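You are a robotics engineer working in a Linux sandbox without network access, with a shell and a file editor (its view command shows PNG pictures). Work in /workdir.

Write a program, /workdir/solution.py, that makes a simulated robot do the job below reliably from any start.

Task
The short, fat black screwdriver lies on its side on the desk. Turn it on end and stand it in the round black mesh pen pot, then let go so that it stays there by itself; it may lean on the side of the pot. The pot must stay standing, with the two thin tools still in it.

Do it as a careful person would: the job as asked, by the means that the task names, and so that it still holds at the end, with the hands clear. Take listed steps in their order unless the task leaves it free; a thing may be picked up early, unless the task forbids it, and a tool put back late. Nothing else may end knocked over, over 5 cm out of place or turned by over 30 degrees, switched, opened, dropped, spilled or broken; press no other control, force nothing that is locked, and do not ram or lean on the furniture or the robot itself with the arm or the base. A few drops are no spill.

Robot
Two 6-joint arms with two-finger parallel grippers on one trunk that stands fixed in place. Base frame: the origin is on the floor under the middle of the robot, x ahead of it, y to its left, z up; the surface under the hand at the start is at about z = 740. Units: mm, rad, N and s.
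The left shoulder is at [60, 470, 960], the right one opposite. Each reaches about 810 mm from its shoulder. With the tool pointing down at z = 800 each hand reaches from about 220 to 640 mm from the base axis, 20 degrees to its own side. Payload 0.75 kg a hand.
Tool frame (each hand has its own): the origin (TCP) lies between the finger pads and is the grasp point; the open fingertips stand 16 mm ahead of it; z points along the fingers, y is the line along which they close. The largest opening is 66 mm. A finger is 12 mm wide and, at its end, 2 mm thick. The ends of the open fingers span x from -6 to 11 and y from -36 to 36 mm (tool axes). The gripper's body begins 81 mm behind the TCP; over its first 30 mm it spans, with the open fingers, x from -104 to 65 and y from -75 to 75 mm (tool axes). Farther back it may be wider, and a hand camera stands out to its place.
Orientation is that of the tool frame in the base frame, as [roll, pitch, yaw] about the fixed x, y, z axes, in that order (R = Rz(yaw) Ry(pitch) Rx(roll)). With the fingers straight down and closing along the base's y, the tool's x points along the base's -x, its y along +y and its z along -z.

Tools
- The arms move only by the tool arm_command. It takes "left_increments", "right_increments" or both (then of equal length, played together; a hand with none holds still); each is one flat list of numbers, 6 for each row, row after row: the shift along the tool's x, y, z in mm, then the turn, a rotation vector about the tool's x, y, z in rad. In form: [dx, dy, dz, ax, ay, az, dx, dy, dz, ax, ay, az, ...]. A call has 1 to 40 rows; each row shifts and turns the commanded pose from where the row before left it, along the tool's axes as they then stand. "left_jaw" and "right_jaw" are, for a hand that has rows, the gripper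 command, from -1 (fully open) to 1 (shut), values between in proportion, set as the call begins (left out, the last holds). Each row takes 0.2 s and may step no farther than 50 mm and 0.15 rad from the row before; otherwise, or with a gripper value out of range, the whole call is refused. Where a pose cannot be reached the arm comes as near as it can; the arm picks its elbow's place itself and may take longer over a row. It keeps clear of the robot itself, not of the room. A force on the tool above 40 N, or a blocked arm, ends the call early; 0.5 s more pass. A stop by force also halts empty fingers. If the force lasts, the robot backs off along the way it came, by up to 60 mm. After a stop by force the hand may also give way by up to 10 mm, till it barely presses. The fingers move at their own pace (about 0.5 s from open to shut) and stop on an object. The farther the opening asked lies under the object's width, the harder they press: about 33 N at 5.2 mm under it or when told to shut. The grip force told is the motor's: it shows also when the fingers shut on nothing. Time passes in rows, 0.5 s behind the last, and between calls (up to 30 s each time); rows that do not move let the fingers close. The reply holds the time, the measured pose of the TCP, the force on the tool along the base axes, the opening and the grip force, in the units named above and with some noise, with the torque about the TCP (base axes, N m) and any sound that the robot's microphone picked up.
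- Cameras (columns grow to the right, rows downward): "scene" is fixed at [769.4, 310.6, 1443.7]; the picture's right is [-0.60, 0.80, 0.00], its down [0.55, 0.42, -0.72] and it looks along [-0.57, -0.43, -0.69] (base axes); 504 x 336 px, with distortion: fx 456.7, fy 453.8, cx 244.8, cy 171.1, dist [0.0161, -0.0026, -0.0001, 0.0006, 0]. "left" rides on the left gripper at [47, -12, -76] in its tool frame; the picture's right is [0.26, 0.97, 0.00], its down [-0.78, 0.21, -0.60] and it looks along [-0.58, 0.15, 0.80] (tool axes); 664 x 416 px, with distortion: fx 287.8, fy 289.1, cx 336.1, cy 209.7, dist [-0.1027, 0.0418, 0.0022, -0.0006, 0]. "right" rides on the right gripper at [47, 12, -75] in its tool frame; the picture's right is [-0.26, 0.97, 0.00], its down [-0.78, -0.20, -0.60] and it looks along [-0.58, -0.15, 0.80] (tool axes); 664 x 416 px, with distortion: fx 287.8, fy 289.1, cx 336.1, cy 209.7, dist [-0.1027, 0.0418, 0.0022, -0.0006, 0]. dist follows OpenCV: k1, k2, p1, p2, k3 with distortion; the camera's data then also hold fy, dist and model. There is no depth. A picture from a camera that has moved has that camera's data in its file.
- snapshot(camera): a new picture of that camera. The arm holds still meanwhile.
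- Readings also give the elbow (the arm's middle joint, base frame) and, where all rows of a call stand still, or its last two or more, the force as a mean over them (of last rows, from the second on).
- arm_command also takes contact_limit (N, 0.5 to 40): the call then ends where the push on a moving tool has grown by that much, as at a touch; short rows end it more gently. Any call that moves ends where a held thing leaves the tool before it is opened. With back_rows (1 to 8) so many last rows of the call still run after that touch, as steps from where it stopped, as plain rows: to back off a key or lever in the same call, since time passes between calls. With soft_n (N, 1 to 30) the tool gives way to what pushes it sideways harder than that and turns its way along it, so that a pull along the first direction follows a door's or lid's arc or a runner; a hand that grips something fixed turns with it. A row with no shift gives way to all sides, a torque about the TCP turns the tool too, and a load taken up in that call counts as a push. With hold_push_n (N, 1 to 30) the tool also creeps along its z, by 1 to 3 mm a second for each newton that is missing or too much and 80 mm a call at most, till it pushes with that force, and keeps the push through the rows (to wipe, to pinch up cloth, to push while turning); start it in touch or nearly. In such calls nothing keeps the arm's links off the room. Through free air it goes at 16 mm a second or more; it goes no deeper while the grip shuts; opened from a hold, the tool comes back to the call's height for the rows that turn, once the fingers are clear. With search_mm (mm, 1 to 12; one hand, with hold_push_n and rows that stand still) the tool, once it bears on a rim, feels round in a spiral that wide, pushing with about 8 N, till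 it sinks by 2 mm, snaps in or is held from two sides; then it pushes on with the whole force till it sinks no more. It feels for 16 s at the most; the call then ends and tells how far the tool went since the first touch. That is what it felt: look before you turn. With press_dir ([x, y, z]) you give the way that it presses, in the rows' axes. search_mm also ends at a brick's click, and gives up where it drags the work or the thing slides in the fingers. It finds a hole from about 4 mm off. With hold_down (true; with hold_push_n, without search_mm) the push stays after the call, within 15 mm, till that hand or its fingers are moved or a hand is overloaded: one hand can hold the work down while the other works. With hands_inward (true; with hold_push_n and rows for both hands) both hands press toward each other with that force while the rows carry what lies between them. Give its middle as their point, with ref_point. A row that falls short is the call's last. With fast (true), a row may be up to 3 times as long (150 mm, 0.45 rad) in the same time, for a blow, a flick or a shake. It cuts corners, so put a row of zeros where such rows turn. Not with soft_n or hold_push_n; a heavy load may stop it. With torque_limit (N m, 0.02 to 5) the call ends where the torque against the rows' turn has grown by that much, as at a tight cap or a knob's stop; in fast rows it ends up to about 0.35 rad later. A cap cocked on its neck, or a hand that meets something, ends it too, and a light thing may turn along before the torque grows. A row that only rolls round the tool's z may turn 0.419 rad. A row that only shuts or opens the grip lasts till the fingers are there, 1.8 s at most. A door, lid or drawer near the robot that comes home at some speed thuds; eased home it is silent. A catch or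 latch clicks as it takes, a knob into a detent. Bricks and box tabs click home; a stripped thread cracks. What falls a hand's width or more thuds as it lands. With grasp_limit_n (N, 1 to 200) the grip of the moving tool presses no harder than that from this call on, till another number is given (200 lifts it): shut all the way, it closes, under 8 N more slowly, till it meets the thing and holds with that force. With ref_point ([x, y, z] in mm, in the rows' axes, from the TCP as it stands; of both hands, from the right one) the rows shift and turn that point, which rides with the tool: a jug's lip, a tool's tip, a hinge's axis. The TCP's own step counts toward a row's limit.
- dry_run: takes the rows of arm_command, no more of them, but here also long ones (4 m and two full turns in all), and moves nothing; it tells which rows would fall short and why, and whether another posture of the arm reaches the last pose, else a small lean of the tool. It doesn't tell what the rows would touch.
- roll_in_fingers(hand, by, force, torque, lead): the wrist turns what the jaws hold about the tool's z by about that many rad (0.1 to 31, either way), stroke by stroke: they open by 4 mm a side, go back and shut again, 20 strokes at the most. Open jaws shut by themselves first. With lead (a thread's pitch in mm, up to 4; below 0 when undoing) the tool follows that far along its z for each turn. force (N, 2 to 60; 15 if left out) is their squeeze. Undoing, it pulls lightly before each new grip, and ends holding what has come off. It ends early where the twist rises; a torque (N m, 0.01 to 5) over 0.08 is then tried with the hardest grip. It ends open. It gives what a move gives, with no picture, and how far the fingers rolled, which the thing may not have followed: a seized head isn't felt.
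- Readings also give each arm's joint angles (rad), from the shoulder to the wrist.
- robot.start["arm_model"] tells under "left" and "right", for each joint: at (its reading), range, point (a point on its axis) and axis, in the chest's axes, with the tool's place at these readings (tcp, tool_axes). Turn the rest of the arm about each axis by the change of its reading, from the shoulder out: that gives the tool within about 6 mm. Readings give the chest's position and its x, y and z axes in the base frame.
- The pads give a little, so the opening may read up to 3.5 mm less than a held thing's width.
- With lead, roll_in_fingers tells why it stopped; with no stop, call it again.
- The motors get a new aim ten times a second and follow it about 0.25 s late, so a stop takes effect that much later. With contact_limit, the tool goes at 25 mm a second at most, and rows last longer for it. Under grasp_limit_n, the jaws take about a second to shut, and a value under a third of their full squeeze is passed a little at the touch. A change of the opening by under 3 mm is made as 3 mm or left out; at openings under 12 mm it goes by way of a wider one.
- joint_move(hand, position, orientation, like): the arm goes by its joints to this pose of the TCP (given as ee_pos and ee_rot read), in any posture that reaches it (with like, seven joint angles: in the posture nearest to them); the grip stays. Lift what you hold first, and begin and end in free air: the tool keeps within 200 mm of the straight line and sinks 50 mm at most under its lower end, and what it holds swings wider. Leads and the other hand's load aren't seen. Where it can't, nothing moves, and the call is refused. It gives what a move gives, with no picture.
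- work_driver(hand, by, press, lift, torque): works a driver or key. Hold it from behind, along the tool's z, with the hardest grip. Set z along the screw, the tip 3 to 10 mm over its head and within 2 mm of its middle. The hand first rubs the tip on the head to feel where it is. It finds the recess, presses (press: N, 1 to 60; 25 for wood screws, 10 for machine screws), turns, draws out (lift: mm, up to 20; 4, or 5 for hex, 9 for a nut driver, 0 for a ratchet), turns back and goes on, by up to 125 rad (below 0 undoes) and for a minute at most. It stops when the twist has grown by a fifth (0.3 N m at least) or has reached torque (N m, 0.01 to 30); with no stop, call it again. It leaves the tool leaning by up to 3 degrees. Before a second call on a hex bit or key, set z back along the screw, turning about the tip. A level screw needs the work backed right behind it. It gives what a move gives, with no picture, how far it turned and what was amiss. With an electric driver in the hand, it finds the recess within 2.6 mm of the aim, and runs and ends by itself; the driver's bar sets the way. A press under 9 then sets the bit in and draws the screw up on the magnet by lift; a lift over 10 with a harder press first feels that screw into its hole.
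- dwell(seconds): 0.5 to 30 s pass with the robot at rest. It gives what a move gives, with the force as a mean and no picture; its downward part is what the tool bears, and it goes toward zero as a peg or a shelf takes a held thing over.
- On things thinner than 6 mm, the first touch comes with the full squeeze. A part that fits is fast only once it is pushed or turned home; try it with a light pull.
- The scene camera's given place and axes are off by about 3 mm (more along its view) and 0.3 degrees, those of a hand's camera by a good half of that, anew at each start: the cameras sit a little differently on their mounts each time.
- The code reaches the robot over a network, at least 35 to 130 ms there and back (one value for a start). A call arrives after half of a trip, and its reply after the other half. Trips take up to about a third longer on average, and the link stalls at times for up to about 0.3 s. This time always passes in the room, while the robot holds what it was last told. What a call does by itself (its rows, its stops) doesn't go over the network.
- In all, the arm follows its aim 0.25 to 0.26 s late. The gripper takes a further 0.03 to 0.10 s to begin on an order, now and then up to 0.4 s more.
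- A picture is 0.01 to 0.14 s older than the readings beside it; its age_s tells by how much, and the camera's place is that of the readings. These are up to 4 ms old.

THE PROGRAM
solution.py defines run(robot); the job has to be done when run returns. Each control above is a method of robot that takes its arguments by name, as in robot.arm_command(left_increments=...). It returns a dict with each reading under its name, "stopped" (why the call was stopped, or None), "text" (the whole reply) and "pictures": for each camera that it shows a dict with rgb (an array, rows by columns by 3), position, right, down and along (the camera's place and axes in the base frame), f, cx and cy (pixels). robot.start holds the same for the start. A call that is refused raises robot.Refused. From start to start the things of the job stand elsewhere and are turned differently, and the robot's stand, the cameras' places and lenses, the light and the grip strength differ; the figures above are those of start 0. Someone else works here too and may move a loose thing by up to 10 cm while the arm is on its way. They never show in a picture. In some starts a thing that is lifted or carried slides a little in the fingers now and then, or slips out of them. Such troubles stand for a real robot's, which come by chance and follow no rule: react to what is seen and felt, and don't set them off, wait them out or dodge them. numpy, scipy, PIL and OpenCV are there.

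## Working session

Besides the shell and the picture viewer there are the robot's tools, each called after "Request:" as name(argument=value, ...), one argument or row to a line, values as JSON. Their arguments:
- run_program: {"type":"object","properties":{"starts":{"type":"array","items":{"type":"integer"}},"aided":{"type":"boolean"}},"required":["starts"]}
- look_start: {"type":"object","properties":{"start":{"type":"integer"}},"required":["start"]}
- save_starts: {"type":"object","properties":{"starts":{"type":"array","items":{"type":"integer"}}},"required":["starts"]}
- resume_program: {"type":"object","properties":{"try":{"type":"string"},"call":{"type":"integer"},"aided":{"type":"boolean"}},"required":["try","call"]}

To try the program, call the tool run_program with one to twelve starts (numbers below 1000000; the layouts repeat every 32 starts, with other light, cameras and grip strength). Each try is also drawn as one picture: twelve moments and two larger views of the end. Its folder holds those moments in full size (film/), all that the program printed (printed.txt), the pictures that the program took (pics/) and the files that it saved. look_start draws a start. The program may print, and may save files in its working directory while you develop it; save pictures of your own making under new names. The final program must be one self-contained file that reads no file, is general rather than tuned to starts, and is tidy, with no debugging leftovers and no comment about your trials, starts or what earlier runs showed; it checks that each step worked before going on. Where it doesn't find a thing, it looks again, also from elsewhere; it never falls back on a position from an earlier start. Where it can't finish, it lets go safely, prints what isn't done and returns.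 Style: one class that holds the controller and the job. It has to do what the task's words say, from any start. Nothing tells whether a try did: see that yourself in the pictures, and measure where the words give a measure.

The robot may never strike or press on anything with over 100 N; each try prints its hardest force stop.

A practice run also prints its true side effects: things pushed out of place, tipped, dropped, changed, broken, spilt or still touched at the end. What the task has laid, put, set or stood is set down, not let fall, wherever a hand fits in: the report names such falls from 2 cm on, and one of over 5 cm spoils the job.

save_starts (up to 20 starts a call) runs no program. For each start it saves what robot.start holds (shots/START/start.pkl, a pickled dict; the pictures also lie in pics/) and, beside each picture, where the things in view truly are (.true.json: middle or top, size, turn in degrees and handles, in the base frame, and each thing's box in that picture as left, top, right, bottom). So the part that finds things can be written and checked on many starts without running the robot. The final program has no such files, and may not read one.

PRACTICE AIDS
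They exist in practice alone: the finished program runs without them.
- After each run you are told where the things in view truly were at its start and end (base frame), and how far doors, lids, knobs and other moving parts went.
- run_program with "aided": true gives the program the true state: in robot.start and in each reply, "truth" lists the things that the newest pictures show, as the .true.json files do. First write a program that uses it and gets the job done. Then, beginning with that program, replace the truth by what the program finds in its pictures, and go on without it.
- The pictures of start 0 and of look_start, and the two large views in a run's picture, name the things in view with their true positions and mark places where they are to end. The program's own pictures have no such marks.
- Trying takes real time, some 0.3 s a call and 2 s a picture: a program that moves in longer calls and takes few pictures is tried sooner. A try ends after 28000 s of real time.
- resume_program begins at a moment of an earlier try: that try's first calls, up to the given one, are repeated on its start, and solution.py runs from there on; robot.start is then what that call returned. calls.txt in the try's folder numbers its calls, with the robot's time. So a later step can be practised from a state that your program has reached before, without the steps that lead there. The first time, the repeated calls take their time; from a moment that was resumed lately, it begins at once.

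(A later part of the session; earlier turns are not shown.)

```bash
cd /workdir && wc -l src/*.py && cat src/d_job.py | head -420
```

```text
  124 src/a_geom.py
  210 src/b_vision.py
   20 src/c_kin.py
  598 src/d_job.py
   92 src/z_dev.py
 1044 total
def line(shoulder, start, end, pace):
    """Poses along a straight line, at most pace mm apart; the wrist turns as its joints allow."""
    first, last = joints_for(shoulder, *start)[0], joints_for(shoulder, *end)[0]
    short_turn = degrees_between(start[1], end[1]) < 25 and abs(last[5] - first[5]) < 2.0
    twist = Rotation.from_matrix(start[1].T @ end[1]).as_rotvec()
    rots = [pose_for(shoulder, joints)[1] for joints in np.linspace(first, last, 9)]
    sweep = 8 * np.radians(max(degrees_between(a, b) for a, b in zip(rots, rots[1:])))
    count = int(max(np.linalg.norm(end[0] - start[0]) / pace, sweep / 0.135)) + 1
    return [(start[0] + share * (end[0] - start[0]),
             start[1] @ Rotation.from_rotvec(share * twist).as_matrix() if short_turn
             else pose_for(shoulder, first + share * (last - first))[1])
            for share in np.arange(1, count + 1) / count]


def rows_between(start, end):
    """The rows of arm_command that lead from one pose to the next."""
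    shift = end[0] - start[0]
    twist = Rotation.from_matrix(start[1].T @ end[1]).as_rotvec()
    count = int(max(np.linalg.norm(shift) / 48, np.linalg.norm(twist) / 0.145)) + 1
    return [[*((start[1] @ Rotation.from_rotvec(twist * i / count).as_matrix()).T @ shift / count), *(twist / count)]
            for i in range(count)]


def grip_pose(driver, pitch, roll, yaw):
    """The hand's pose for taking the lying screwdriver by its handle, leaning by these degrees."""
    rot = turn("z", bearing(driver["rot"][:, 0])) @ turn("x", roll) @ turn("y", pitch) @ turn("z", yaw) @ HAND_DOWN
    depth = 7.0 + 14.0 * abs(np.sin(np.radians(roll)))
    return driver["pos"] - depth * rot[:, 2] - 2.0 * rot[:, 0], rot


def backed_off(pose, distance):
    """A pose drawn back along the fingers, and a little aside so that the camera sees past them."""
    return pose[0] + pose[1] @ [0.15 * distance, 0.0, -distance], pose[1]


def end_on_pose(driver, side):
    """The hand's pose for taking the screwdriver by its butt, its camera toward side.

    The hand is askew to the screwdriver, so that the camera sees the tip past the handle.
    """
    axis = driver["rot"][:, 0]
    return driver["pos"] + (BUTT_X + 7.0) * axis, frame(axis, side) @ turn("y", -15)


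class Job:
    """The controller of both arms, and the job. A step that did not work raises RuntimeError."""

    def __init__(self, robot):
        self.robot = robot
        self.state = robot.start
        self.shoulder, self.aim, self.way = {}, {}, {}
        for hand in ("left", "right"):
            self.shoulder[hand] = np.add(robot.start["chest position"], robot.start["arm_model"][hand]["point"][1])
            self.forget_aim(hand)
        self.desk_view = make_view(robot.start["pictures"]["scene"])
        self.pot = None
        self.holder = None
        self.in_hand = {"pos": np.zeros(3), "rot": np.eye(3)}
        self.maybe_in_pot = False
        self.offers = self.jams = 0
        self.grips_tried = []

    # Moving

    def pose(self, hand):
        return (np.array(self.state[hand + "_ee_pos"], float),
                Rotation.from_euler("xyz", self.state[hand + "_ee_rot"]).as_matrix())

    def forget_aim(self, hand):
        self.aim[hand], self.way[hand] = self.pose(hand), np.zeros(6)

    def span(self, hand, pose):
        return joints_for(self.shoulder[hand], *pose)[1]

    def command(self, hand, rows, **options):
        for first in range(0, len(rows), 40):
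            options[hand + "_increments"] = [float(v) for row in rows[first:first + 40] for v in row]
            self.state = self.robot.arm_command(**options)
            if self.state["stopped"]:
                self.forget_aim(hand)
                raise RuntimeError(f"the {hand} arm {self.state['stopped']}")

    def follow(self, hand, poses):
        """Lead the hand through poses, aiming ahead by each joint's sag and friction."""
        shoulder = self.shoulder[hand]
        joints = joints_for(shoulder, *self.pose(hand))[0]
        sag = joints_for(shoulder, *self.aim[hand])[0] - joints - JOINT_FRICTION * self.way[hand]
        rows = []
        for pose in poses:
            wanted = joints_for(shoulder, *pose)[0]
            self.way[hand] = np.clip(self.way[hand] + (wanted - joints) / 0.002, -1, 1)
            aim = pose_for(shoulder, wanted + sag + JOINT_FRICTION * self.way[hand])
            rows += rows_between(self.aim[hand], aim)
            self.aim[hand], joints = aim, wanted
        self.command(hand, rows)

    def move(self, hand, pose, pace=20.0, within=4.0):
        """Go straight to a pose, and correct where the arm ends up off it, unless it is blocked."""
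        for attempt in range(8):
            before = self.pose(hand)
            try:
                self.follow(hand, line(self.shoulder[hand], before, pose, pace))
            except RuntimeError:
                if "force" not in self.state["stopped"] or self.span(hand, self.pose(hand)) < EASY_SPAN:
                    raise
            pos = self.pose(hand)[0]
            if (np.linalg.norm(pos - pose[0]) < within or np.linalg.norm(pos - before[0]) < 1.0
                    or (attempt >= 2 and not self.state["stopped"])):
                break

    def shift(self, hand, by, pace=15.0):
        pos, rot = self.pose(hand)
        self.move(hand, self.pulled_in(hand, (pos + by, rot)), pace, within=10.0)

    def pulled_in(self, hand, pose):
        """The pose, moved toward the shoulder as far as the arm's length demands."""
        arm = pose[0] - WRIST_TO_TCP * pose[1][:, 2] - self.shoulder[hand]
        excess = np.hypot(*arm[:2]) - np.sqrt(EASY_SPAN ** 2 - arm[2] ** 2)
        return pose[0] - max(excess, 0.0) * heading(bearing(arm)), pose[1]

    def travel(self, hand, pose):
        """Go to a pose by the lowest way that keeps clear of the pot, the desk and the robot."""
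        start, shoulder = self.pose(hand), self.shoulder[hand]
        enough = min(25.0, self.clearance(hand, start) - 2, self.clearance(hand, pose) - 2)
        for height in range(760, 1041, 40):
            stops = [self.pulled_in(hand, (pos + max(height - pos[2], 0.0) * UP, rot)) for pos, rot in (start, pose)]
            stops = [start, *stops, pose]
            poses = [p for a, b in zip(stops, stops[1:]) for p in line(shoulder, a, b, 28.0)]
            poses = [self.pulled_in(hand, p) for p in poses]
            if all(self.clearance(hand, p) >= enough for p in poses):
                break
        self.follow(hand, poses)
        if np.linalg.norm(self.pose(hand)[0] - pose[0]) > 6.0:
            self.move(hand, poses[-1], within=6.0)

    def park(self, hand):
        pose = np.array([290.0, 0.7 * self.shoulder[hand][1], 1030.0]), HAND_DOWN
        if np.linalg.norm(self.pose(hand)[0] - pose[0]) > 20.0:
            self.travel(hand, pose)

    def jaws(self, hand, opening):
        """Set the fingers' opening in mm; 0 grips."""
        self.command(hand, [[0.0] * 6] * 3, **{hand + "_jaw": max(1.0 - 2.0 * opening / FULL_OPENING, -1.0)})

    def reaches(self, hand, pose):
        joints, span = joints_for(self.shoulder[hand], *pose)
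        return 200 < span < MAX_SPAN and abs(joints[3]) < 2.6 and 0.4 < joints[4] < 2.1 and abs(joints[5]) < 2.98

    def clearance(self, hand, pose):
        """How far the hand and its load keep from the pot, the robot's plate and the desk."""
        front = finger_parts(50.0)
        if hand == self.holder:
            front += [points[::4] @ self.in_hand["rot"].T + self.in_hand["pos"] for points, _, _ in DRIVER]
        points = np.vstack([HAND_BODY, *front]) @ pose[1].T + pose[0]
        x, _, z = points.T
        gaps = [gap_to_edge(x - PLATE_EDGE_X, z - PLATE_TOP_Z),
                z[:len(HAND_BODY)].min() - DESK_Z, z.min() - DESK_Z + 20.0]
        if self.pot is not None:
            radial = np.linalg.norm(points[:, :2] - self.pot[:2], axis=1) - POT_RADIUS - 6.0
            gaps.append(gap_to_edge(radial, z - MOUTH_Z - TOOLS_ABOVE_MOUTH))
        return min(gaps)

    # Looking

    def look(self, camera):
        view = make_view(self.robot.snapshot(camera=camera)["pictures"][camera])
        if camera != "scene":
            pos, rot = self.pose(camera)
            for corners in finger_parts(self.state[camera + "_width"]):
                blank_out(view, corners @ rot.T + pos, 4)
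        return view

    def views(self):
        """Pictures of the desk: the fixed camera's, then the free hands' from several places."""
        yield "scene", self.look("scene")
        free = [hand for hand in ("right", "left") if hand != self.holder]
        for hand in free:
            self.park(hand)
        yield "scene", self.look("scene")
        for hand in free if self.holder is None else []:
            side = np.sign(self.shoulder[hand][1])
            for x, y in ((300, 330), (300, 180), (300, 30), (420, 80), (440, 280)):
                self.travel(hand, (np.array([x, side * y, 1000.0]), HAND_DOWN @ turn("y", 15)))
                yield hand, self.look(hand)
            self.park(hand)

    def spot_pot(self, camera, view):
        """Note where the pot stands, if this picture shows it. In a new place it has to show more clearly."""
        if camera == "scene":
            pot = search(view, POT, MOUTH_Z, [np.eye(3)], [40, 40, 1], 0.5)
        else:
            pot = max((search(view, POT, MOUTH_Z + off, [np.eye(3)], [20, 20, 12], 6)
                       for off in (0, -18, 18)), key=merit)
        expected = pot is not None and self.pot is not None and np.linalg.norm(pot["pos"] - self.pot) < 60
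        if merit(pot) < (0.45 if expected else 0.55):
            return None
        self.pot = pot["pos"]
        return pot

    def find_driver(self):
        """Find the pot, and the screwdriver where it lies on the desk. In doubt, look from elsewhere."""
        driver = None
        for camera, view in self.views():
            pot = self.spot_pot(camera, view)
            if pot is not None:
                blank_out(view, np.vstack([points for points, _, _ in POT]) @ pot["rot"].T + pot["pos"], 1)
            driver = max(driver, self.spot_driver(camera, view), key=merit)
            if merit(driver) > 0.72 and self.pot is not None:
                break
        if self.pot is None or merit(driver) < 0.5:
            raise LookupError("the pot is not in sight" if self.pot is None else "the screwdriver is not in sight")
        return driver

    @staticmethod
    def spot_driver(camera, view):
        slack = ([40, 40, 1], [1, 1, 40]) if camera == "scene" else ([20, 20, 8], [5, 4, 40])
        return search(view, DRIVER, LYING_Z, [lying(yaw) for yaw in range(0, 360, 30)], *slack)

    def things_moved(self, driver):
        """Whether the fixed camera shows the pot or the lying screwdriver in a new place."""
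        pot_before, view = self.pot, self.look("scene")
        self.spot_pot("scene", view)
        seen = self.spot_driver("scene", view)
        return (np.linalg.norm(self.pot - pot_before) > 15
                or (merit(seen) > 0.72 and np.linalg.norm(seen["pos"] - driver["pos"]) > 15))

    def held_driver(self, swing=0.0):
        """The held screwdriver's pose in the base frame: as last seen, or swung between the pads by some degrees."""
        pos, rot = self.pose(self.holder)
        swung = rot @ turn("y", swing)
        return {"pos": pos + rot @ PINCH + swung @ (self.in_hand["pos"] - PINCH), "rot": swung @ self.in_hand["rot"]}

    def note_hold(self, hand, driver):
        pos, rot = self.pose(hand)
        self.holder = hand
        self.in_hand = {"pos": rot.T @ (driver["pos"] - pos), "rot": rot.T @ driver["rot"]}

    def grips(self, hand):
        return 20.0 < self.state[hand + "_width"] < 42.0 and self.state[hand + "_grip_force"] > 5.0

    def feel_hold(self):
        if not self.grips(self.holder):
            raise RuntimeError(f"the {self.holder} hand has lost the screwdriver")

    def check_hold(self):
        """Feel that the screwdriver is still held and see how it sits. Gives the picture, with it blanked out."""
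        hand = self.holder
        self.feel_hold()
        view, driver = self.look(hand), self.held_driver()
        score = merit(fit(view, DRIVER, driver["pos"], driver["rot"], 0.3, 0.5))
        for swings, margin in (((0,), 0.1), ((-45, -30, -15, 15, 30, 45, 60), 0.15)):
            moved = max((track(view, DRIVER, guess["pos"], guess["rot"], 4, 6)
                         for guess in map(self.held_driver, swings)), key=merit)
            if merit(moved) > max(0.45, score + margin):
                driver = moved
            score = max(score, merit(moved))
            if score > 0.65:
                break
        self.note_hold(hand, driver)
        for points, _, _ in DRIVER:
            blank_out(view, points @ driver["rot"].T + driver["pos"], 3)
        return view

    def clutter(self, place, radius):
        """The share of the desk round a place that is not seen to be bare wood."""
        rings = np.array([r * heading(b) for r in np.linspace(0.3, 1, 4) * radius for b in range(0, 360, 15)])
        pixels = project(self.desk_view, rings + [place[0], place[1], DESK_Z])
        covered = lookup(self.desk_view["wood"], pixels) < 0.5
        return np.mean(np.where(lookup(self.desk_view["seen"], pixels), covered, 0.3))

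    # Picking up

    def plan_grip(self, driver):
        """Choose the hand and its lean.

        A grip that does not suit the handover costs laying it down again; one that keeps failing gives way to others.
        """
        fitting = itertools.product([0], ["right"], (0, 6, 12, 20, 28), (-16, -8, 0, 8, 16), (-12, 0, 12))
        others = itertools.product([60], ["right", "left"], range(-36, 37, 12), range(-24, 25, 8), (0, 180))
        plans = []
        for cost, hand, pitch, roll, yaw in itertools.chain(fitting, others):
            poses = [backed_off(grip_pose(driver, pitch, roll, yaw), d) for d in (0, 50, 100, 150)]
            spare = [grip_pose(driver, pitch, roll, yaw + d) for d in (-5, 5)]
            if all(self.reaches(hand, pose) for pose in poses[:2] + spare):
                room = min(self.clearance(hand, pose) for pose in poses)
                stretch = max(self.span(hand, poses[0]) - EASY_SPAN + 5, 0)
                cost += 0.3 * abs(pitch - 10) + abs(roll) + 2 * abs((yaw + 90) % 180 - 90)
                cost += 2 * max(22 - room, 0) + 4 * max(12 - room, 0) + 0.3 * stretch + 0.03 * stretch ** 2
                cost += 10 * max(self.grips_tried.count((hand, roll, yaw)) - 1, 0)
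                if room > -8.0:
                    plans.append((cost, hand, (pitch, roll, yaw)))
        if not plans:
            raise RuntimeError("no hand can get at the screwdriver")
        return min(plans)[1:]

    def pick_up(self):
        """Take the screwdriver from above, steering by the hand's camera."""
        driver = self.find_driver()
        hand, lean = self.plan_grip(driver)
        self.grips_tried.append((hand, *lean[1:]))
        self.park("left" if hand == "right" else "right")
        self.jaws(hand, 60.0 - abs(lean[1]) / 2 if self.clearance(hand, grip_pose(driver, *lean)) > 10.0 else 47.0)
        self.travel(hand, self.pulled_in(hand, backed_off(grip_pose(driver, *lean), 140)))
        seen = self.spot_driver(hand, self.look(hand))
        if (self.things_moved(driver) or merit(seen) < 0.5 or np.linalg.norm(seen["pos"] - driver["pos"]) > 75
                or degrees_between(seen["rot"], driver["rot"]) > 35):
            raise RuntimeError("the things are not where they were")
        driver = seen
        for distance, slack in ((60, 15), (28, 8), (8, 5)):
            self.move(hand, backed_off(grip_pose(driver, *lean), distance), pace=6 + distance / 4, within=3.0)
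            flat = lying(bearing(driver["rot"][:, 0]))
            driver = track(self.look(hand), DRIVER, driver["pos"], flat, slack, [5, 4, 6])
            if merit(driver) < 0.4:
                raise RuntimeError("the screwdriver is not under the hand")
        self.jaws(hand, 47.0)
        self.reach_down(hand, grip_pose(driver, *lean))
        self.jaws(hand, 0.0)
        if not self.grips(hand):
            raise RuntimeError("the fingers missed the handle")
        self.note_hold(hand, driver)
        self.square_up()
        self.shift(hand, 45 * UP, pace=10.0)
        self.check_hold()

    def reach_down(self, hand, pose):
        """Go down to a grip. Fingertips that bear on the desk cannot shut, so they are eased off it."""
        in_free_air = self.state[hand + "_wrist_force"][2]
        self.move(hand, pose, pace=4.0, within=7.0)
        pos, rot = self.pose(hand)
        short = pos[2] - pose[0][2]
        if short > 1.0 and self.state[hand + "_wrist_force"][2] > in_free_air + 4.0:
            self.follow(hand, [(pos + short * UP, rot)])

    def square_up(self):
        """Shutting, the fingers have centred the handle and laid its faces against their pads."""
        axis, pads = unit(self.in_hand["rot"][:, 0] * [1, 0, 1]), [0, 1, 0]
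        thin_way = pads if self.state[self.holder + "_width"] < HANDLE_WIDTH else np.cross(axis, pads)
        self.in_hand = {"pos": self.in_hand["pos"] * [1, 0, 1], "rot": frame(thin_way, axis)}

    def held_end_on(self):
        return self.holder == "left" and self.in_hand["rot"][2, 0] > 0.82

    def butt_on_offer(self):
        """Whether the right hand holds the screwdriver so that the left can get at its butt."""
        axis = self.in_hand["rot"][:, 0]
        return self.holder == "right" and axis[0] < 0 and -0.55 < axis[2] < 0.17 and self.in_hand["pos"][0] > -7.0

    def lay_down(self):
        """Lay the screwdriver on bare desk where the right hand can take it well."""
        hand, driver = self.holder, self.held_driver()
        dip = max(np.degrees(np.arcsin(self.in_hand["rot"][2, 0])) - 40.0, LYING_DIP_DEG)
        height = max(LYING_Z, DESK_Z + TIP_X * np.sin(np.radians(dip)))
        plans = []
        for x, y, swing in itertools.product(range(300, 441, 35), range(-200, 1, 40), range(-180, 180, 30)):
            pos, yaw = np.array([x, y, height]), bearing(driver["rot"][:, 0]) + swing
            pose, next_grip = self.carrying_pose(pos, yaw, dip), grip_pose({"pos": pos, "rot": lying(yaw)}, 10, 0, 0)
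            if self.reaches(hand, pose):
                room = min(self.clearance(hand, pose), np.linalg.norm((pos - self.pot)[:2]) - 150)
                wrist_roll = joints_for(self.shoulder["right"], *next_grip)[0][5]
                handy = self.reaches("right", next_grip) and abs(wrist_roll) < 2.6
                stretch = max(self.span(hand, pose), self.span("right", next_grip)) - EASY_SPAN + 10
                plans.append((max(20 - room, 0) + max(stretch, 0) + 100 * self.clutter(pos, 90) + 0.05 * abs(swing)
                              + 0.03 * np.linalg.norm(pos - driver["pos"]) + 50 * (not handy), pose))
        if not plans:
            raise RuntimeError("there is no place to lay the screwdriver")
        pos, rot = min(plans, key=lambda plan: plan[0])[1]
        self.travel(hand, (pos + 35 * UP, rot))
        self.move(hand, (pos + 12 * UP, rot), pace=8.0)
        self.lower(-UP, 12.0, 5.0)
        self.release(60.0)

    def carrying_pose(self, pos, yaw, dip):
        """The holding hand's pose that has the handle at pos and the tip toward yaw, dipping by dip degrees."""
        axis = self.in_hand["rot"][:, 0]
        upper_side = np.cross(axis, [0, 1, 0]) * (1 if axis[0] < 0 else -1)
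        rot = turn("z", yaw) @ turn("y", dip) @ frame(upper_side, axis).T
        return pos - rot @ self.in_hand["pos"], rot

    def lower(self, way, gap, push, twist=0.0):
        """Set the screwdriver down over a gap: lower it until the soft arm trails its aim by push mm,
        then take that push off. Held up on the way, it is turned by twist degrees, four times at most."""
        hand, step = self.holder, 4.0
        pos, rot = self.pose(hand)
        middle = self.held_driver()["pos"]
        sent, gone, turns = 0.0, 0.0, 0
        while gone < gap + 18.0 and sent - gone < push:
            spin = Rotation.from_rotvec(-np.radians(turns * twist) * way).as_matrix()
            goal = middle + (gone + step) * way + spin @ (pos - middle), spin @ rot
            self.follow(hand, line(self.shoulder[hand], self.pose(hand), goal, 8.0))
            self.feel_hold()
            gain = (self.held_driver()["pos"] - middle) @ way - gone
            sent, gone = sent + step, gone + gain
            if gain < 0.6 * step and gone < gap - 4.0 and turns < 4:
                turns += 1
        pos, rot = self.pose(hand)
        self.follow(hand, [(pos - max(sent - gone - 7.0, 1.0) * way, rot)])

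    def release(self, opening):
        hand = self.holder
        self.jaws(hand, opening)
        self.holder = None
        self.shift(hand, 70 * UP, pace=8.0)

    # Handing over

    def plan_handover(self):
        """The right hand's pose for offering the butt, tip slanting down, over bare desk."""
        plans = []
        for x, y, z, toward, dip in itertools.product(range(300, 421, 40), range(-180, 61, 40), (840, 900),
                                                      (-110, -90, -70), (60, 70)):
            pos = np.array([x, y, z], float)
            offer = self.carrying_pose(pos, toward, dip)
            take = end_on_pose({"pos": pos, "rot": turn("z", toward) @ turn("y", dip)}, -offer[1][:, 1])
            poses = [("right", offer), ("right", backed_off(offer, 70)), ("left", take), ("left", backed_off(take, 70))]
            if all(self.reaches(*pose) for pose in poses):
                room = min(self.clearance(*pose) for pose in poses)
                bend = min(joints_for(self.shoulder[hand], *pose)[0][4] for hand, pose in poses)
                stretch = max(self.span(*pose) for pose in poses) - EASY_SPAN + 35
                backdrop = pos + 70 * offer[1][:, 1] + 40 * heading(toward)
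                plans.append((2 * max(35 - room, 0) + 60 * max(0.7 - bend, 0) + max(stretch, 0) + 0.2 * z
```

```bash
cd /workdir && sed -n 420,600p src/d_job.py; cat src/b_vision.py
```

```text
                plans.append((2 * max(35 - room, 0) + 60 * max(0.7 - bend, 0) + max(stretch, 0) + 0.2 * z
                              + 100 * self.clutter(pos, 110) + 100 * self.clutter(backdrop, 70)
                              + 0.5 * max(130 - np.linalg.norm((backdrop - self.pot)[:2]), 0), offer))
        if not plans:
            raise RuntimeError("the hands have no place to meet")
        return min(plans, key=lambda plan: plan[0])[1]

    def hand_over(self):
        """The left hand takes the butt, its fingers crosswise between those of the right."""
        self.offers += 1
        offer = self.plan_handover()
        if self.pose("right")[0][2] < offer[0][2] - 20:
            level = np.append(offer[0][:2], self.pose("right")[0][2]), frame(-UP, offer[1][:, 0]) @ turn("y", -10)
            if self.clearance("right", level) > 20 and self.reaches("right", level):
                self.travel("right", level)
        self.travel("right", offer)
        self.check_hold()
        if not self.butt_on_offer():
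            raise RuntimeError("the screwdriver has slid in the right hand")
        self.jaws("left", 54.0)
        driver = self.held_driver()
        giver_pos, giver_rot = self.pose("right")
        side = -giver_rot[:, 1]
        model = DRIVER + [((corners @ giver_rot.T + giver_pos - driver["pos"]) @ driver["rot"], False, True)
                          for corners in finger_parts(self.state["right_width"])]
        pos, rot = end_on_pose(driver, side)
        self.travel("left", (pos - 130 * driver["rot"][:, 0] + 40 * side, rot))
        # The two arms' readings disagree by centimetres, so the left hand steers by its own camera.
        for slack, back, aside in ((32, 60, 35), (10, 34, 12), (6, 30, 0), (4, 0, 0), (3, 0, 0)):
            self.feel_hold()
            driver = track(self.look("left"), model, driver["pos"], driver["rot"], slack, min(slack / 2, 7))
            if merit(driver) < 0.58:
                raise RuntimeError("the left hand does not see the offered handle")
            pos, rot = end_on_pose(driver, side)
            pos = pos - back * driver["rot"][:, 0] + aside * side
            if np.linalg.norm(pos - self.pose("left")[0]) > 3.0:
                self.move("left", (pos, rot), pace=6 + back / 4, within=2.5)
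        self.jaws("left", 0.0)
        if not self.grips("left"):
            raise RuntimeError("the left hand missed the handle")
        self.note_hold("left", driver)
        self.jaws("right", 60.0)
        self.square_up()
        self.shift("right", -75 * giver_rot[:, 2])
        self.check_hold()
        self.shift("right", np.array([0.0, -70.0, 20.0]), pace=25.0)
        self.park("right")

    # Standing it in the pot

    def upright_pose(self, tip, toward, up=UP):
        """The left hand's pose that holds the screwdriver on end, with its tip here and the camera toward a bearing."""
        axis = self.in_hand["rot"][:, 0]
        rot = frame(-up, heading(toward)) @ frame(axis, [1, 0, 0]).T
        return tip - rot @ (self.in_hand["pos"] + TIP_X * axis), rot

    def tip(self):
        driver = self.held_driver()
        return driver["pos"] + TIP_X * driver["rot"][:, 0]

    def survey_pot(self):
        """Look into the pot from beside it.

        Gives the pot, the camera's bearing that keeps the fingers off the thin tools,
        and the sense of turning that rolls their tops toward their feet.
        """
        self.spot_pot("scene", self.look("scene"))
        toward = bearing(self.shoulder["left"] - self.pot)
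        for ahead, aside in ((45, 85), (45, 120), (70, -70)):
            beside = self.pot + ahead * heading(toward) + aside * heading(toward + 90)
            self.travel("left", self.upright_pose(beside + (TOOLS_ABOVE_MOUTH + 18) * UP, toward))
            view = self.check_hold()
            pot = self.spot_pot("left", view)
            if pot is not None:
                break
        else:
            raise RuntimeError("the left hand does not see the pot")
        foot, top = find_red_tool(view, pot) or (toward + 140, toward)
        spin = np.copysign(1.0, np.sin(np.radians(foot - top)))
        return pot, toward + (top + 20 * spin - toward + 90) % 180 - 90 - 25 * spin, spin

    def tip_over_floor(self, pot):
        return (self.tip() - pot["pos"]) @ pot["rot"][:, 2] + POT_DEPTH

    def stand_in_pot(self):
        """Lower the screwdriver down the pot's axis, steering by the hand's camera, and let go on the floor."""
        pot, toward, spin = self.survey_pot()
        self.maybe_in_pot = True
        for height, slack in ((TOOLS_ABOVE_MOUTH + 12, 16), (-5, 6), (-30, 4), (-66, None)):
            up = pot["rot"][:, 2]
            self.move("left", self.upright_pose(pot["pos"] + height * up, toward, up), pace=8.0, within=2.5)
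            if slack is not None:
                pot = track(self.check_hold(), POT, pot["pos"], pot["rot"], slack, [1.5, 1.5, 0.1])
                if merit(pot) < 0.35:
                    raise RuntimeError("the pot is not under the screwdriver")
        # The handle wedges between the crossed tools; turning it rolls them aside.
        self.lower(-up, self.tip_over_floor(pot), 14.0, 10.0 * spin)
        if self.tip_over_floor(pot) > (10.0 if self.jams < 1 else 32.0):
            self.jams += 1
            raise RuntimeError("the screwdriver does not reach the pot's floor")
        self.release(self.state["left_width"] + 9.0)

    def stands_in_pot(self):
        """Look, from several sides if need be, whether the pot is upright with the screwdriver in it."""
        self.jaws("left", FULL_OPENING)
        self.spot_pot("scene", self.look("scene"))
        for swing in (0, -70, 60):
            toward = heading(bearing(self.shoulder["left"] - self.pot) + swing)
            self.travel("left", (self.pot + 85 * toward + 70 * UP, frame(-UP, toward)))
            view = self.look("left")
            pot = self.spot_pot("left", view)
            if pot is not None and handle_in_pot(view, pot):
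                return True
        return False

    # The whole job

    def recover(self):
        """After a setback: feel who holds the screwdriver, and draw the hands back."""
        self.state = self.robot.dwell(seconds=1.0)
        if self.holder is not None and not self.grips(self.holder):
            self.holder = None
        for hand in ("left", "right"):
            if hand != self.holder:
                if self.state[hand + "_grip_force"] > 5.0:
                    self.jaws(hand, 44.0)
                if self.pose(hand)[0][2] < 960:
                    self.shift(hand, -60 * self.pose(hand)[1][:, 2], pace=12.0)
        if self.held_end_on():
            self.shift("left", max(MOUTH_Z + TOOLS_ABOVE_MOUTH + 15 - self.tip()[2], 0.0) * UP, pace=8.0)
        self.park("right" if self.holder == "left" else "left")

    def advance(self):
        """Take the next step. Tells whether the job is done."""
        if self.held_end_on():
            self.stand_in_pot()
        elif self.butt_on_offer() and self.offers < 2:
            self.hand_over()
        elif self.holder is not None:
            self.lay_down()
        elif self.maybe_in_pot and self.stands_in_pot():
            self.park("left")
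            return True
        else:
            self.maybe_in_pot, self.offers = False, 0
            self.pick_up()
        return False

    def give_up(self):
        print("Not done: the screwdriver is not seen to stand in the pot.")
        try:
            self.recover()
            if self.holder is not None:
                self.lay_down()
            for hand in ("left", "right"):
                self.park(hand)
        except (RuntimeError, self.robot.Refused) as setback:
            print("The hands could not be drawn clear:", setback)

    def run(self):
        setbacks, shaken = 0, False
        for _ in range(MAX_STEPS):
            try:
                if shaken:
                    self.recover()
                    shaken = False
                if self.advance():
                    print("Done: the screwdriver stands in the pot.")
                    return
            except (RuntimeError, LookupError, self.robot.Refused) as setback:
                print("Setback:", setback)
                setbacks, shaken = setbacks + 1, True
                if setbacks == MAX_SETBACKS or isinstance(setback, LookupError):
                    break
        self.give_up()


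def run(robot):
    Job(robot).run()
def make_view(picture):
    """Undistort a picture and work out where it shows black things, wood and red."""
    height, width = picture["rgb"].shape[:2]
    lens = np.array([[picture["f"], 0, picture["cx"]],
                     [0, picture.get("fy", picture["f"]), picture["cy"]], [0, 0, 1.0]])
    pad = 24
    ideal = np.array([[picture["f"], 0, picture["cx"] + pad],
                      [0, picture["f"], picture["cy"] + pad], [0, 0, 1.0]])
    u, v = cv2.initUndistortRectifyMap(lens, np.array(picture.get("dist", [0] * 5), float), None,
                                       ideal, (width + 2 * pad, height + 2 * pad), cv2.CV_32FC1)
    rgb = cv2.remap(np.asarray(picture["rgb"], np.float32), u, v, cv2.INTER_LINEAR,
                    borderMode=cv2.BORDER_REPLICATE)
    seen = ((u > 1) & (u < width - 2) & (v > 1) & (v < height - 2)).astype(np.uint8)
    seen[[0, -1]] = seen[:, [0, -1]] = 0
    red, green, blue = cv2.split(rgb)
    warmth = red - 0.6 * blue
    orange = (red > 1.7 * blue) & (red > 90) & (green > 0.4 * red) & (green < 0.9 * red)
    warmth /= np.median(warmth[orange]) if orange.sum() > 500 else 170.0
    return {
        "eye": np.array(picture["position"], float),
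        "axes": np.array([picture["right"], picture["down"], picture["along"]], float),
        "f": picture["f"], "centre": ideal[:2, 2], "seen": seen, "warmth": warmth,
        "black": np.clip((0.55 - warmth) / 0.25, 0, 1) * np.clip((150 - green) / 50, 0, 1),
        "wood": np.clip((warmth - 0.3) / 0.2, 0, 1) * np.clip(((red - blue) / (red + 10) - 0.25) / 0.2, 0, 1),
        "red": np.clip(((red - green) / (red + 15) - 0.4) / 0.15, 0, 1)
        * np.clip((0.25 - (green - blue) / (red + 15)) / 0.1, 0, 1),
    }


def project(view, points):
    local = (points - view["eye"]) @ view["axes"].T
    return view["f"] * local[..., :2] / np.maximum(local[..., 2:], 5.0) + view["centre"]


def pixels_per_mm(view, point):
    return view["f"] / max((point - view["eye"]) @ view["axes"][2], 5.0)


def lookup(image, pixels):
    """The nearest pixels' values; outside the image, those of its border."""
    index = np.rint(pixels).astype(int)
    return image[np.clip(index[..., 1], 0, image.shape[0] - 1), np.clip(index[..., 0], 0, image.shape[1] - 1)]


def blank_out(view, points, margin):
    """Mark what a convex body hides as not seen."""
    hull = cv2.convexHull(np.rint(project(view, points)).astype(np.int32))
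    cv2.fillConvexPoly(view["seen"], hull, 0)
    cv2.polylines(view["seen"], [hull], True, 0, 2 * margin)


def outline(view, model, pos, rot, spacing):
    """Points on a model's outline, spacing mm apart, and their outward normals in the picture."""
    scale = pixels_per_mm(view, pos)
    hulls = []
    for points, _, _ in model:
        points = points @ rot.T + pos
        pixels = project(view, points)
        order = cv2.convexHull(pixels.astype(np.float32), returnPoints=False)[:, 0]
        order = np.append(order, order[0])
        edges = np.diff(pixels[order], axis=0)
        lengths = np.linalg.norm(edges, axis=1) + 1e-9
        hulls.append((points[order], pixels[order], edges[:, ::-1] * [1, -1] / lengths[:, None], lengths))
    all_points, all_normals = [], []
    for i, (points, _, normals, lengths) in enumerate(hulls):
        if not model[i][1]:
            continue
        ends = np.cumsum(lengths)
        count = int(np.clip(ends[-1] / (spacing * scale), 4, 200))
        along = (np.arange(count) + 0.5) * ends[-1] / count
        edge = np.searchsorted(ends, along)
        share = ((ends[edge] - along) / lengths[edge])[:, None]
        samples = share * points[edge] + (1 - share) * points[edge + 1]
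        pixels = project(view, samples)
        free = np.ones(count, bool)
        for j, (_, corners, sides, _) in enumerate(hulls):
            if j != i and model[j][2]:
                free &= (pixels @ sides.T - np.sum(corners[:-1] * sides, axis=1)).max(axis=1) > 0.3 * scale
        all_points.append(samples[free])
        all_normals.append(normals[edge][free])
    return np.vstack(all_points), np.vstack(all_normals)


def slide(view, model, pos, rot, span, step):
    """Slide a model's outline over the picture to where it best parts black from wood.

    Gives the score and the ray from the camera through the model's origin there.
    """
    scale = pixels_per_mm(view, pos)
    points, normals = outline(view, model, pos, rot, 5.0)
    ticks = np.arange(-span, span + 0.1, step) * scale
    shifts = np.stack(np.meshgrid(ticks, ticks), axis=-1).reshape(-1, 1, 2)
    pixels = project(view, points) + shifts
    inner, outer = pixels - normals * max(1.8 * scale, 1.0), pixels + normals * max(3.0 * scale, 2.0)
    seen = lookup(view["seen"], outer)
    hits = (lookup(view["black"], inner) * lookup(view["wood"], outer) * seen).sum(axis=1)
    scores = hits / (0.5 * seen.sum(axis=1) + 0.5 * len(points) + 1e-9)
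    best = np.argmax(scores)
    pixel = project(view, pos) + shifts[best, 0]
    return scores[best], unit(np.append((pixel - view["centre"]) / view["f"], 1.0) @ view["axes"])


def find_edges(view, pixels, normals, reach, scale):
    """How far along each normal black gives way to wood, whether it does, and whether that is in view."""
    depth = int(np.clip(round(2.4 * scale), 3, 6))
    half = int(2 * max(reach * scale, 2.0))
    ticks = 0.5 * np.arange(-half - depth, half + depth + 1)
    lines = (pixels[:, None] + ticks[:, None] * normals[:, None]).astype(np.float32)
    values = cv2.remap(view["warmth"], lines[..., 0], lines[..., 1], cv2.INTER_LINEAR,
                       borderMode=cv2.BORDER_REPLICATE)
    means = np.lib.stride_tricks.sliding_window_view(values, depth, axis=1).mean(axis=2)
    inside, outside = means[:, :-depth - 1], means[:, depth + 1:]
    ticks = ticks[depth:-depth]
    rise = (outside - inside) * (inside < 0.55)
    best = np.argmax(rise * (1 - 0.3 * (ticks / ticks[-1]) ** 2), axis=1)
    seen = lookup(view["seen"], pixels + 2 * normals) > 0
    found = seen & (rise[np.arange(len(best)), best] > 0.14) & (best > 0) & (best < len(ticks) - 1)
    return ticks[best], found, seen


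def fit(view, model, pos, rot, slack_mm, slack_deg, start=None):
    """Fit a model's outline to the picture, near an expected pose.

    slack_mm (base axes) and slack_deg (the model's axes) tell how far off that pose may be.
    Gives pos, rot, match (the share of the visible outline that lies on an edge) and shown
    (the share of the outline that is in view).
    """
    stiffness = 1 / np.concatenate([np.broadcast_to(slack_mm, 3), np.radians(np.broadcast_to(slack_deg, 3))]) ** 2
    at, facing = np.array(pos if start is None else start, float), rot
    match = shown = 0.0
    for reach in (6, 5, 4, 3, 2.5, 2, 2, 2):
        scale = pixels_per_mm(view, at)
        points, normals = outline(view, model, at, facing, 1.5)
        if len(points) < 10:
            break
        pixels = project(view, points)
        gaps, found, seen = find_edges(view, pixels, normals, reach, scale)
        match = np.sum(found & (np.abs(gaps) <= max(0.9 * scale, 1.0))) / max(seen.sum(), 1)
        shown = seen.mean()
        nudges = [np.broadcast_to(axis, points.shape) for axis in np.eye(3)]
        nudges += [np.cross(axis, points - at) for axis in facing.T]
        slopes = np.column_stack([np.sum((project(view, points + 1e-3 * n) - pixels) * normals, axis=1) / 1e-3
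                                  for n in nudges])
        noise = max(0.2 * reach * scale, 0.7)
        weights = found / (1 + (gaps / noise) ** 2) / max(1.5, scale) ** 2
        drift = np.concatenate([at - pos, Rotation.from_matrix(rot.T @ facing).as_rotvec()])
        change = np.linalg.solve(slopes.T @ (weights[:, None] * slopes) + np.diag(stiffness),
                                 slopes.T @ (weights * gaps) - stiffness * drift)
        at, facing = at + change[:3], facing @ Rotation.from_rotvec(change[3:]).as_matrix()
    return {"pos": at, "rot": facing, "match": match, "shown": shown}


def track(view, model, pos, rot, slack_mm, slack_deg):
    """Like fit, for a thing that may lie a few centimetres from where it is expected."""
    _, ray = slide(view, model, pos, rot, 2 * np.max(slack_mm), 1.5)
    distance = np.linalg.norm(pos - view["eye"])
    fits = [fit(view, model, pos, rot, slack_mm, slack_deg, start)
            for start in [pos] + [view["eye"] + ray * distance * k for k in (0.93, 1.0, 1.07)]]
    return max(fits, key=merit)


def merit(found):
    return 0.0 if found is None else found["match"] * np.sqrt(found["shown"])


def search(view, model, height, rots, slack_mm, slack_deg):
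    """The best fit of a model, in any of these rotations, anywhere on the desk; None if there is none."""
    tile = 50.0
    around = np.array([[x, y, 0.0] for x in range(-50, 51, 5) for y in range(-50, 51, 5)])
    guesses = []
    for x, y in itertools.product(np.arange(200, 701, tile), np.arange(-550, 551, tile)):
        pos = np.array([x, y, height])
        pixels = project(view, pos + around)
        seen = lookup(view["seen"], pixels)
        if np.mean(seen * lookup(view["black"], pixels)) < 0.04 or np.mean(seen * lookup(view["wood"], pixels)) < 0.2:
            continue
        score, ray, rot = max(((*slide(view, model, pos, rot, 0.6 * tile, 3.0), rot) for rot in rots),
                              key=lambda guess: guess[0])
        if ray[2] < -0.15:
            guesses.append((score, view["eye"] + ray * (height - view["eye"][2]) / ray[2], rot))
    guesses.sort(key=lambda guess: -guess[0])
    twists = (0, 180, -15, 15) if len(rots) > 1 else (0,)
    fits = [fit(view, model, pos, turn("z", twist) @ rot, slack_mm, slack_deg)
            for _, pos, rot in guesses[:4] for twist in twists]
    return max(fits, key=merit, default=None)


def find_red_tool(view, pot):
    """The bearings, in degrees from the pot's axis, of the red tool's foot and top; None if it is not seen."""
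    bearings = np.arange(0, 360, 5)
    ring = np.array([heading(b) for b in bearings])
    feet, tops = 31 * ring - (POT_DEPTH - 3) * UP, 32 * ring
    share = np.linspace(0.05, 0.95, 24)[:, None]
    rods = feet[:, None, None] * (1 - share) + tops[None, :, None] * share
    pixels = project(view, rods @ pot["rot"].T + pot["pos"])
    redness = lookup(cv2.GaussianBlur(view["red"], (0, 0), pixels_per_mm(view, pot["pos"])), pixels).mean(axis=2)
    scores = (redness - 0.2) * np.linalg.norm(pixels[:, :, -1] - pixels[:, :, 0], axis=2)
    foot, top = np.unravel_index(np.argmax(scores), scores.shape)
    return (bearings[foot], bearings[top]) if redness[foot, top] > 0.25 else None


def handle_in_pot(view, pot):
    """Whether the pot shows, beside its dark floor, a solid black patch like the screwdriver's handle."""
    blank_out(view, POT[1][0] @ pot["rot"].T + pot["pos"], 1)
    disc = np.array([r * heading(b) for r in (0.3, 0.65, 1.0) for b in range(0, 360, 20)])
    places = (21 * disc - 16 * UP) @ pot["rot"].T + pot["pos"]
    pixels = project(view, places)[:, None] + 11 * pixels_per_mm(view, pot["pos"]) * disc[:, :2]
    return (lookup(view["black"], pixels) * lookup(view["seen"], pixels)).mean(axis=1).max() > 0.7
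```

```bash
cd /workdir && cat src/a_geom.py src/c_kin.py src/z_dev.py; cat build.sh lg; ls runs/ | tail -5; ls runs/*23*/
```

```text
"""Stand the stubby screwdriver in the mesh pen pot.

The screwdriver is shorter than the pot is deep, so it can only be set on the pot's
floor by a hand that holds it end-on. The right hand picks it up from above and offers
its butt to the left hand, which lowers it tip first between the two thin tools.
Both things are found by fitting their outlines to the pictures.
Units: mm, rad, N; angles in degrees where the name or the docstring says so.
"""
import itertools

import cv2
import numpy as np
from scipy.spatial.transform import Rotation

UP = np.array([0.0, 0.0, 1.0])
DESK_Z = 740.0
MAX_STEPS, MAX_SETBACKS = 40, 12

# The robot.
UPPER_ARM, FOREARM, WRIST_TO_TCP = 305.8, 300.0, 199.7
WRIST_TO_TOOL = np.array([[0.0, 0.0, 1.0], [0.0, 1.0, 0.0], [-1.0, 0.0, 0.0]])
EASY_SPAN, MAX_SPAN = 555.0, 592.0  # from shoulder to wrist; a stretched arm reads its friction as force
JOINT_FRICTION = np.array([2.5, 15.0, 5.0, 2.5, 4.0, 2.0]) * 1e-3  # by how much a moving joint trails its aim
HAND_DOWN = np.diag([-1.0, 1.0, -1.0])
FULL_OPENING = 66.0
PINCH = np.array([0.0, 0.0, 7.0])  # where the pads bear on the handle, in the tool frame
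PLATE_EDGE_X, PLATE_TOP_Z = 177.0, 833.0

# The screwdriver's frame: origin in the middle of the handle, x toward the tip,
# z across the handle's thinner way, which is up when it lies on the desk.
BUTT_X, TIP_X = -27.0, 68.0
HANDLE_WIDTH = 32.3  # the fingers read more across its wider way and less across its thinner way
LYING_Z, LYING_DIP_DEG = DESK_Z + 15.5, 6.0

# The pot's frame: origin in the middle of its mouth, z up.
POT_RADIUS, POT_HEIGHT, POT_DEPTH = 40.0, 98.0, 95.0
MOUTH_Z = DESK_Z + POT_HEIGHT
TOOLS_ABOVE_MOUTH = 26.0


def unit(v):
    return np.asarray(v, float) / np.linalg.norm(v)


def heading(degrees):
    return np.array([np.cos(np.radians(degrees)), np.sin(np.radians(degrees)), 0.0])


def bearing(v):
    """The direction of a vector seen from above, in degrees."""
    return np.degrees(np.arctan2(v[1], v[0]))


def turn(axis, degrees):
    return Rotation.from_euler(axis, degrees, degrees=True).as_matrix()


def frame(z, x):
    """The rotation with this z axis whose x axis lies nearest to x."""
    z = unit(z)
    y = unit(np.cross(z, x))
    return np.column_stack([np.cross(y, z), y, z])


def degrees_between(rot_a, rot_b):
    return np.degrees(Rotation.from_matrix(rot_a.T @ rot_b).magnitude())


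def gap_to_edge(beside, above):
    """How near points come to a body, from how far they lie beside and above it; below 0 is inside."""
    outside = np.hypot(np.maximum(beside, 0), np.maximum(above, 0))
    return np.min(outside + np.minimum(np.maximum(beside, above), 0))


def handle_part(profile):
    """Surface points of a part with a rounded-square section, from (x, half width)."""
    angle = np.linspace(0, 2 * np.pi, 32, endpoint=False)
    cos, sin = np.cos(angle), np.sin(angle)
    bulge = (np.abs(cos) ** 2.7 + np.abs(sin) ** 2.7) ** (-1 / 2.7)
    return np.vstack([np.column_stack([np.full(32, x), r * bulge * cos, 0.93 * r * bulge * sin])
                      for x, r in profile])


def band(radius, low, high):
    angle = np.linspace(0, 2 * np.pi, 60, endpoint=False)
    return np.vstack([np.column_stack([radius * np.cos(angle), radius * np.sin(angle), np.full(60, z)])
                      for z in (low, high)])


def finger_parts(opening):
    """The corners of the two fingers in the tool frame."""
    corners = np.array([[-5, 0, 17], [7, 0, 17], [-5, 3, 17], [7, 3, 17],
                        [-17, 0, -58], [29, 0, -58], [-17, 32, -58], [29, 32, -58]], float)
    corners[:, 1] += opening / 2
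    return [corners, corners * [1, -1, 1]]


def box_points(*ranges):
    ticks = [np.linspace(low, high, int((high - low) / 18) + 2) for low, high in ranges]
    return np.array(list(itertools.product(*ticks)))


def lying(yaw):
    """The screwdriver's rotation when it lies on the desk, its tip toward yaw degrees."""
    return turn("z", yaw) @ turn("y", LYING_DIP_DEG)


# A model is a list of convex parts: (points, shows an outline, hides what is behind it).
DRIVER = [
    (handle_part([(-27, 7), (-26, 10), (-24, 13.9), (-21, 16.5), (-18, 17.4),
                  (-7, 17.2), (4, 16.3), (10, 14.2), (14, 12.3)]), True, True),
    (handle_part([(14, 12.3), (20, 13.5), (23, 12.7), (26, 5)]), True, True),
    (handle_part([(26, 3), (53, 3)]), False, True),
    (handle_part([(53, 2.6), (64, 2.4), (67, 0.8)]), True, True),
]
POT = [(band(POT_RADIUS, -5.5, -0.5), True, False),
       (band(POT_RADIUS - 0.5, -POT_HEIGHT, 7.5 - POT_HEIGHT), True, False)]
# The hand without its fingers, in the tool frame: rail, bracket, camera and wrist.
HAND_BODY = np.vstack([box_points((-32, 32), (-75, 75), (-111, -81)),
                       box_points((-104, -32), (-26, 26), (-135, -81)),
                       box_points((32, 65), (-30, 30), (-100, -64)),
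                       box_points((-40, 40), (-40, 40), (-235, -111))])


def joints_for(shoulder, pos, rot):
    """Waist, shoulder, elbow and the three wrist angles for a pose, and the wrist's distance."""
    arm = pos - WRIST_TO_TCP * rot[:, 2] - shoulder
    span = np.linalg.norm(arm)
    elbow = np.arccos(np.clip((span ** 2 - UPPER_ARM ** 2 - FOREARM ** 2) / (2 * UPPER_ARM * FOREARM), -1, 1))
    waist = np.arctan2(arm[1], arm[0])
    lift = np.arcsin(arm[2] / span) + np.arctan2(FOREARM * np.sin(elbow), UPPER_ARM + FOREARM * np.cos(elbow))
    forearm = Rotation.from_euler("ZY", [waist, elbow - lift])
    wrist = (forearm.inv() * Rotation.from_matrix(rot @ WRIST_TO_TOOL.T)).as_euler("XYX")
    return np.array([waist, lift, elbow, *wrist]), span


def pose_for(shoulder, joints):
    waist, lift, elbow = joints[:3]
    forearm = Rotation.from_euler("ZY", [waist, elbow - lift])
    rot = (forearm * Rotation.from_euler("XYX", joints[3:])).as_matrix() @ WRIST_TO_TOOL
    upper_arm = Rotation.from_euler("ZY", [waist, -lift]).apply([UPPER_ARM, 0, 0])
    return shoulder + upper_arm + forearm.apply([FOREARM, 0, 0]) + WRIST_TO_TCP * rot[:, 2], rot




# ---- development wrapper ----
import pickle, sys, traceback
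np.set_printoptions(precision=1, suppress=True, linewidth=200)
_TILES = []
def _draw(v, m, f, label):
    g = np.clip(v['warmth']*200+20, 0, 255).astype(np.uint8); im = np.dstack([g, g, g]); im[v['seen'] == 0, 0] = 110
    P, N = outline(v, m, f['pos'], f['rot'], 2.); uv = project(v, P)
    if len(uv) < 3: return
    c = (uv.min(0)+uv.max(0))/2; w = min(np.ptp(uv, axis=0).max()*1.5+10, 600); k = 240/w
    im = cv2.warpAffine(im, np.array([[k, 0, 120-k*c[0]], [0, k, 120-k*c[1]]]), (240, 240))
    for u in np.rint((uv-c)*k+120).astype(int):
        if 0 <= u[0] < 239 and 0 <= u[1] < 239: im[u[1]:u[1]+2, u[0]:u[0]+2] = (0, 0, 255)
    cv2.putText(im, f'{len(_TILES)} {label} {merit(f):.2f}', (2, 12), 0, .42, (0, 200, 0), 1); _TILES.append(im)
def _wrap(fn):
    def g(v, m, *a):
        f = fn(v, m, *a); who = sys._getframe(1).f_code.co_name
        if who == '<genexpr>':
            who = sys._getframe(2).f_code.co_name
            if who == 'check_hold' and sys._getframe(2).f_locals.get('margin') != 0.1 and merit(f) < sys._getframe(2).f_locals['score'] + .1: return f
        if f is None: print('  ', fn.__name__, who, None); return f
        ax = f['rot'][:, 2 if m is POT else 0]
        print(f'   #{len(_TILES)}', fn.__name__, who, v.get('cam'), 'pot' if m is POT else 'drv', f['pos'], 'az %.0f el %.0f' % (bearing(ax), np.degrees(np.arcsin(min(ax[2], 1)))), 'm %.2f s %.2f' % (f['match'], f['shown']),
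              ('d ' + str(f['pos']-a[0])) if fn.__name__ == 'track' else '')
        _draw(v, m, f, who); return f
    return g
track = _wrap(track); search = _wrap(search)
class Dev(Job):
    def __init__(s, robot):
        s.log = []; s.truth = {}; super().__init__(robot); s.upd(robot.start)
        class R:
            def __getattr__(_, n):
                a = getattr(robot, n)
                if n not in ('snapshot', 'arm_command', 'dwell'): return a
                def call(**k):
                    r = a(**k); s.upd(r)
                    if n == 'snapshot':
                        s.log.append((k['camera'], {**{a: b for a, b in s.state.items() if a != 'pictures'}, **r})); s.tell(k['camera'])
                    else:
                        extra = {a: b for a, b in r.items() if not a.startswith(('left', 'right', 'chest')) and a not in ('text', 'stops so far', 'stopped', 'time_s', 'truth', 'pictures') and b}
                        if extra: print('   EXTRA', r['time_s'], extra)
                    return r
                return call
        s.robot = R()
    def upd(s, r):
        for q in r.get('truth') or []: s.truth[q['name']] = q
    def tell(s, cam):
        T = s.truth
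        if 'pen pot' in T and 'stubby screwdriver' in T and 'pin vice' in T and 'fibreglass brush' in T:
            d = T['stubby screwdriver']; C = np.array(T['pen pot']['centre'])*[1, 1, 0]; c = np.array(d['centre']); h = np.array(d['handles'][0]) if d.get('handles') else c
            near = np.linalg.norm((c-C)[:2]) < 60
            print(f'      [{len(s.log)-1}] TRUE drv', (c-C if near else c+(h-c)*.78), 'tilt', d['tilt'], 'pot', C[:2], T['pen pot']['tilt'], *([np.array(T[n]['centre'])-C for n in ('fibreglass brush', 'pin vice')] if near else []))
    def look(s, c):
        v = super().look(c); v['cam'] = f'{c}[{len(s.log)-1}]'; return v
    def follow(s, h, poses):
        try: super().follow(h, poses)
        finally:
            p, R = s.pose(h); print(' ', sys._getframe(1).f_code.co_name, h[0], 't%.1f' % s.state['time_s'], len(poses), p, 'err', p-poses[-1][0], '%.1f' % degrees_between(R, poses[-1][1]), 'F', s.state[h+'_wrist_force'], 'w', s.state[h+'_width'])
    def jaws(s, h, o):
        super().jaws(h, o); print('  jaws', h, o, s.state[h+'_width'], s.state[h+'_grip_force'])
    def note_hold(s, h, d):
        super().note_hold(h, d); print('      hold', h, s.in_hand['pos'], np.degrees(np.arcsin(s.in_hand['rot'][:, 0].clip(-1, 1))))
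    def plan_grip(s, d):
        r = super().plan_grip(d); print('PLAN', r); return r
    def survey_pot(s):
        r = super().survey_pot(); print('  SURVEY', r[1:]); return r
    def lower(s, *a):
        if s.truth: s.look(s.holder)
        super().lower(*a)
        if s.truth: s.look(s.holder)
    def tip_over_floor(s, pot):
        g = super().tip_over_floor(pot); print('GAP %.1f' % g, s.truth.get('stubby screwdriver', {}).get('centre')); return g
_hip = handle_in_pot
def handle_in_pot(view, pot):
    r = _hip(view, pot)
    disc = np.array([r * heading(b) for r in (0.3, 0.65, 1.0) for b in range(0, 360, 20)])
    pixels = project(view, (21 * disc - 16 * UP) @ pot["rot"].T + pot["pos"])[:, None] + 11 * pixels_per_mm(view, pot["pos"]) * disc[:, :2]
    print('BLOB %.2f' % (lookup(view["black"], pixels) * lookup(view["seen"], pixels)).mean(axis=1).max()); return r
def _main(job): job.run()
def run(robot):
    out = sys.stdout; sys.stdout = open('dev.txt', 'w')
    job = Dev(robot)
    try: _main(job)
    except Exception: print('CRASH', traceback.format_exc())
    finally:
        sys.stdout.close(); sys.stdout = out
        print(''.join((l[:110].rstrip()+'\n') for l in open('dev.txt') if not l.startswith(' ') or 'File' in l)[-900:])
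        pickle.dump(job.log, open('log.pkl', 'wb'))
        if _TILES:
            T = _TILES + [_TILES[0]*0]*(-len(_TILES) % 7)
            cv2.imwrite('fits.png', np.vstack([np.hstack(T[i:i+7]) for i in range(0, len(T), 7)]))
cd /workdir; cat src/a_geom.py src/b_vision.py src/c_kin.py src/d_job.py > clean.py
if [ "$1" = final ]; then cp clean.py solution.py; else cat clean.py src/z_dev.py $1 > solution.py; fi
#!/bin/sh
# lg run start [from] [to]
tr -s ' ' < /workdir/runs/$(printf %03d $1)_start$2/dev.txt | grep -vE "~~|\^\^|File |^ self\.|^ try|^ def|^ super|^ raise" | sed 's/\[ /[/g; s/ \]/]/g; s/\. / /g; s/\.\]/]/g; s/,//g' | cut -c1-190
023_start1033
023_start105
023_start35
023_start43
023_start73
runs/013_start23/:
calls.txt
dev.txt
film
film.png
fits.png
log.pkl
pics
printed.txt
solution.py

runs/023_start1033/:
calls.txt
dev.txt
film
film.png
fits.png
log.pkl
pics
printed.txt
solution.py

runs/023_start105/:
calls.txt
dev.txt
film
film.png
fits.png
log.pkl
pics
printed.txt
solution.py

runs/023_start35/:
calls.txt
dev.txt
film
film.png
fits.png
log.pkl
pics
printed.txt
solution.py

runs/023_start43/:
calls.txt
dev.txt
film
film.png
fits.png
log.pkl
pics
printed.txt
solution.py

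runs/023_start73/:
calls.txt
dev.txt
film
film.png
fits.png
log.pkl
pics
printed.txt
solution.py
```

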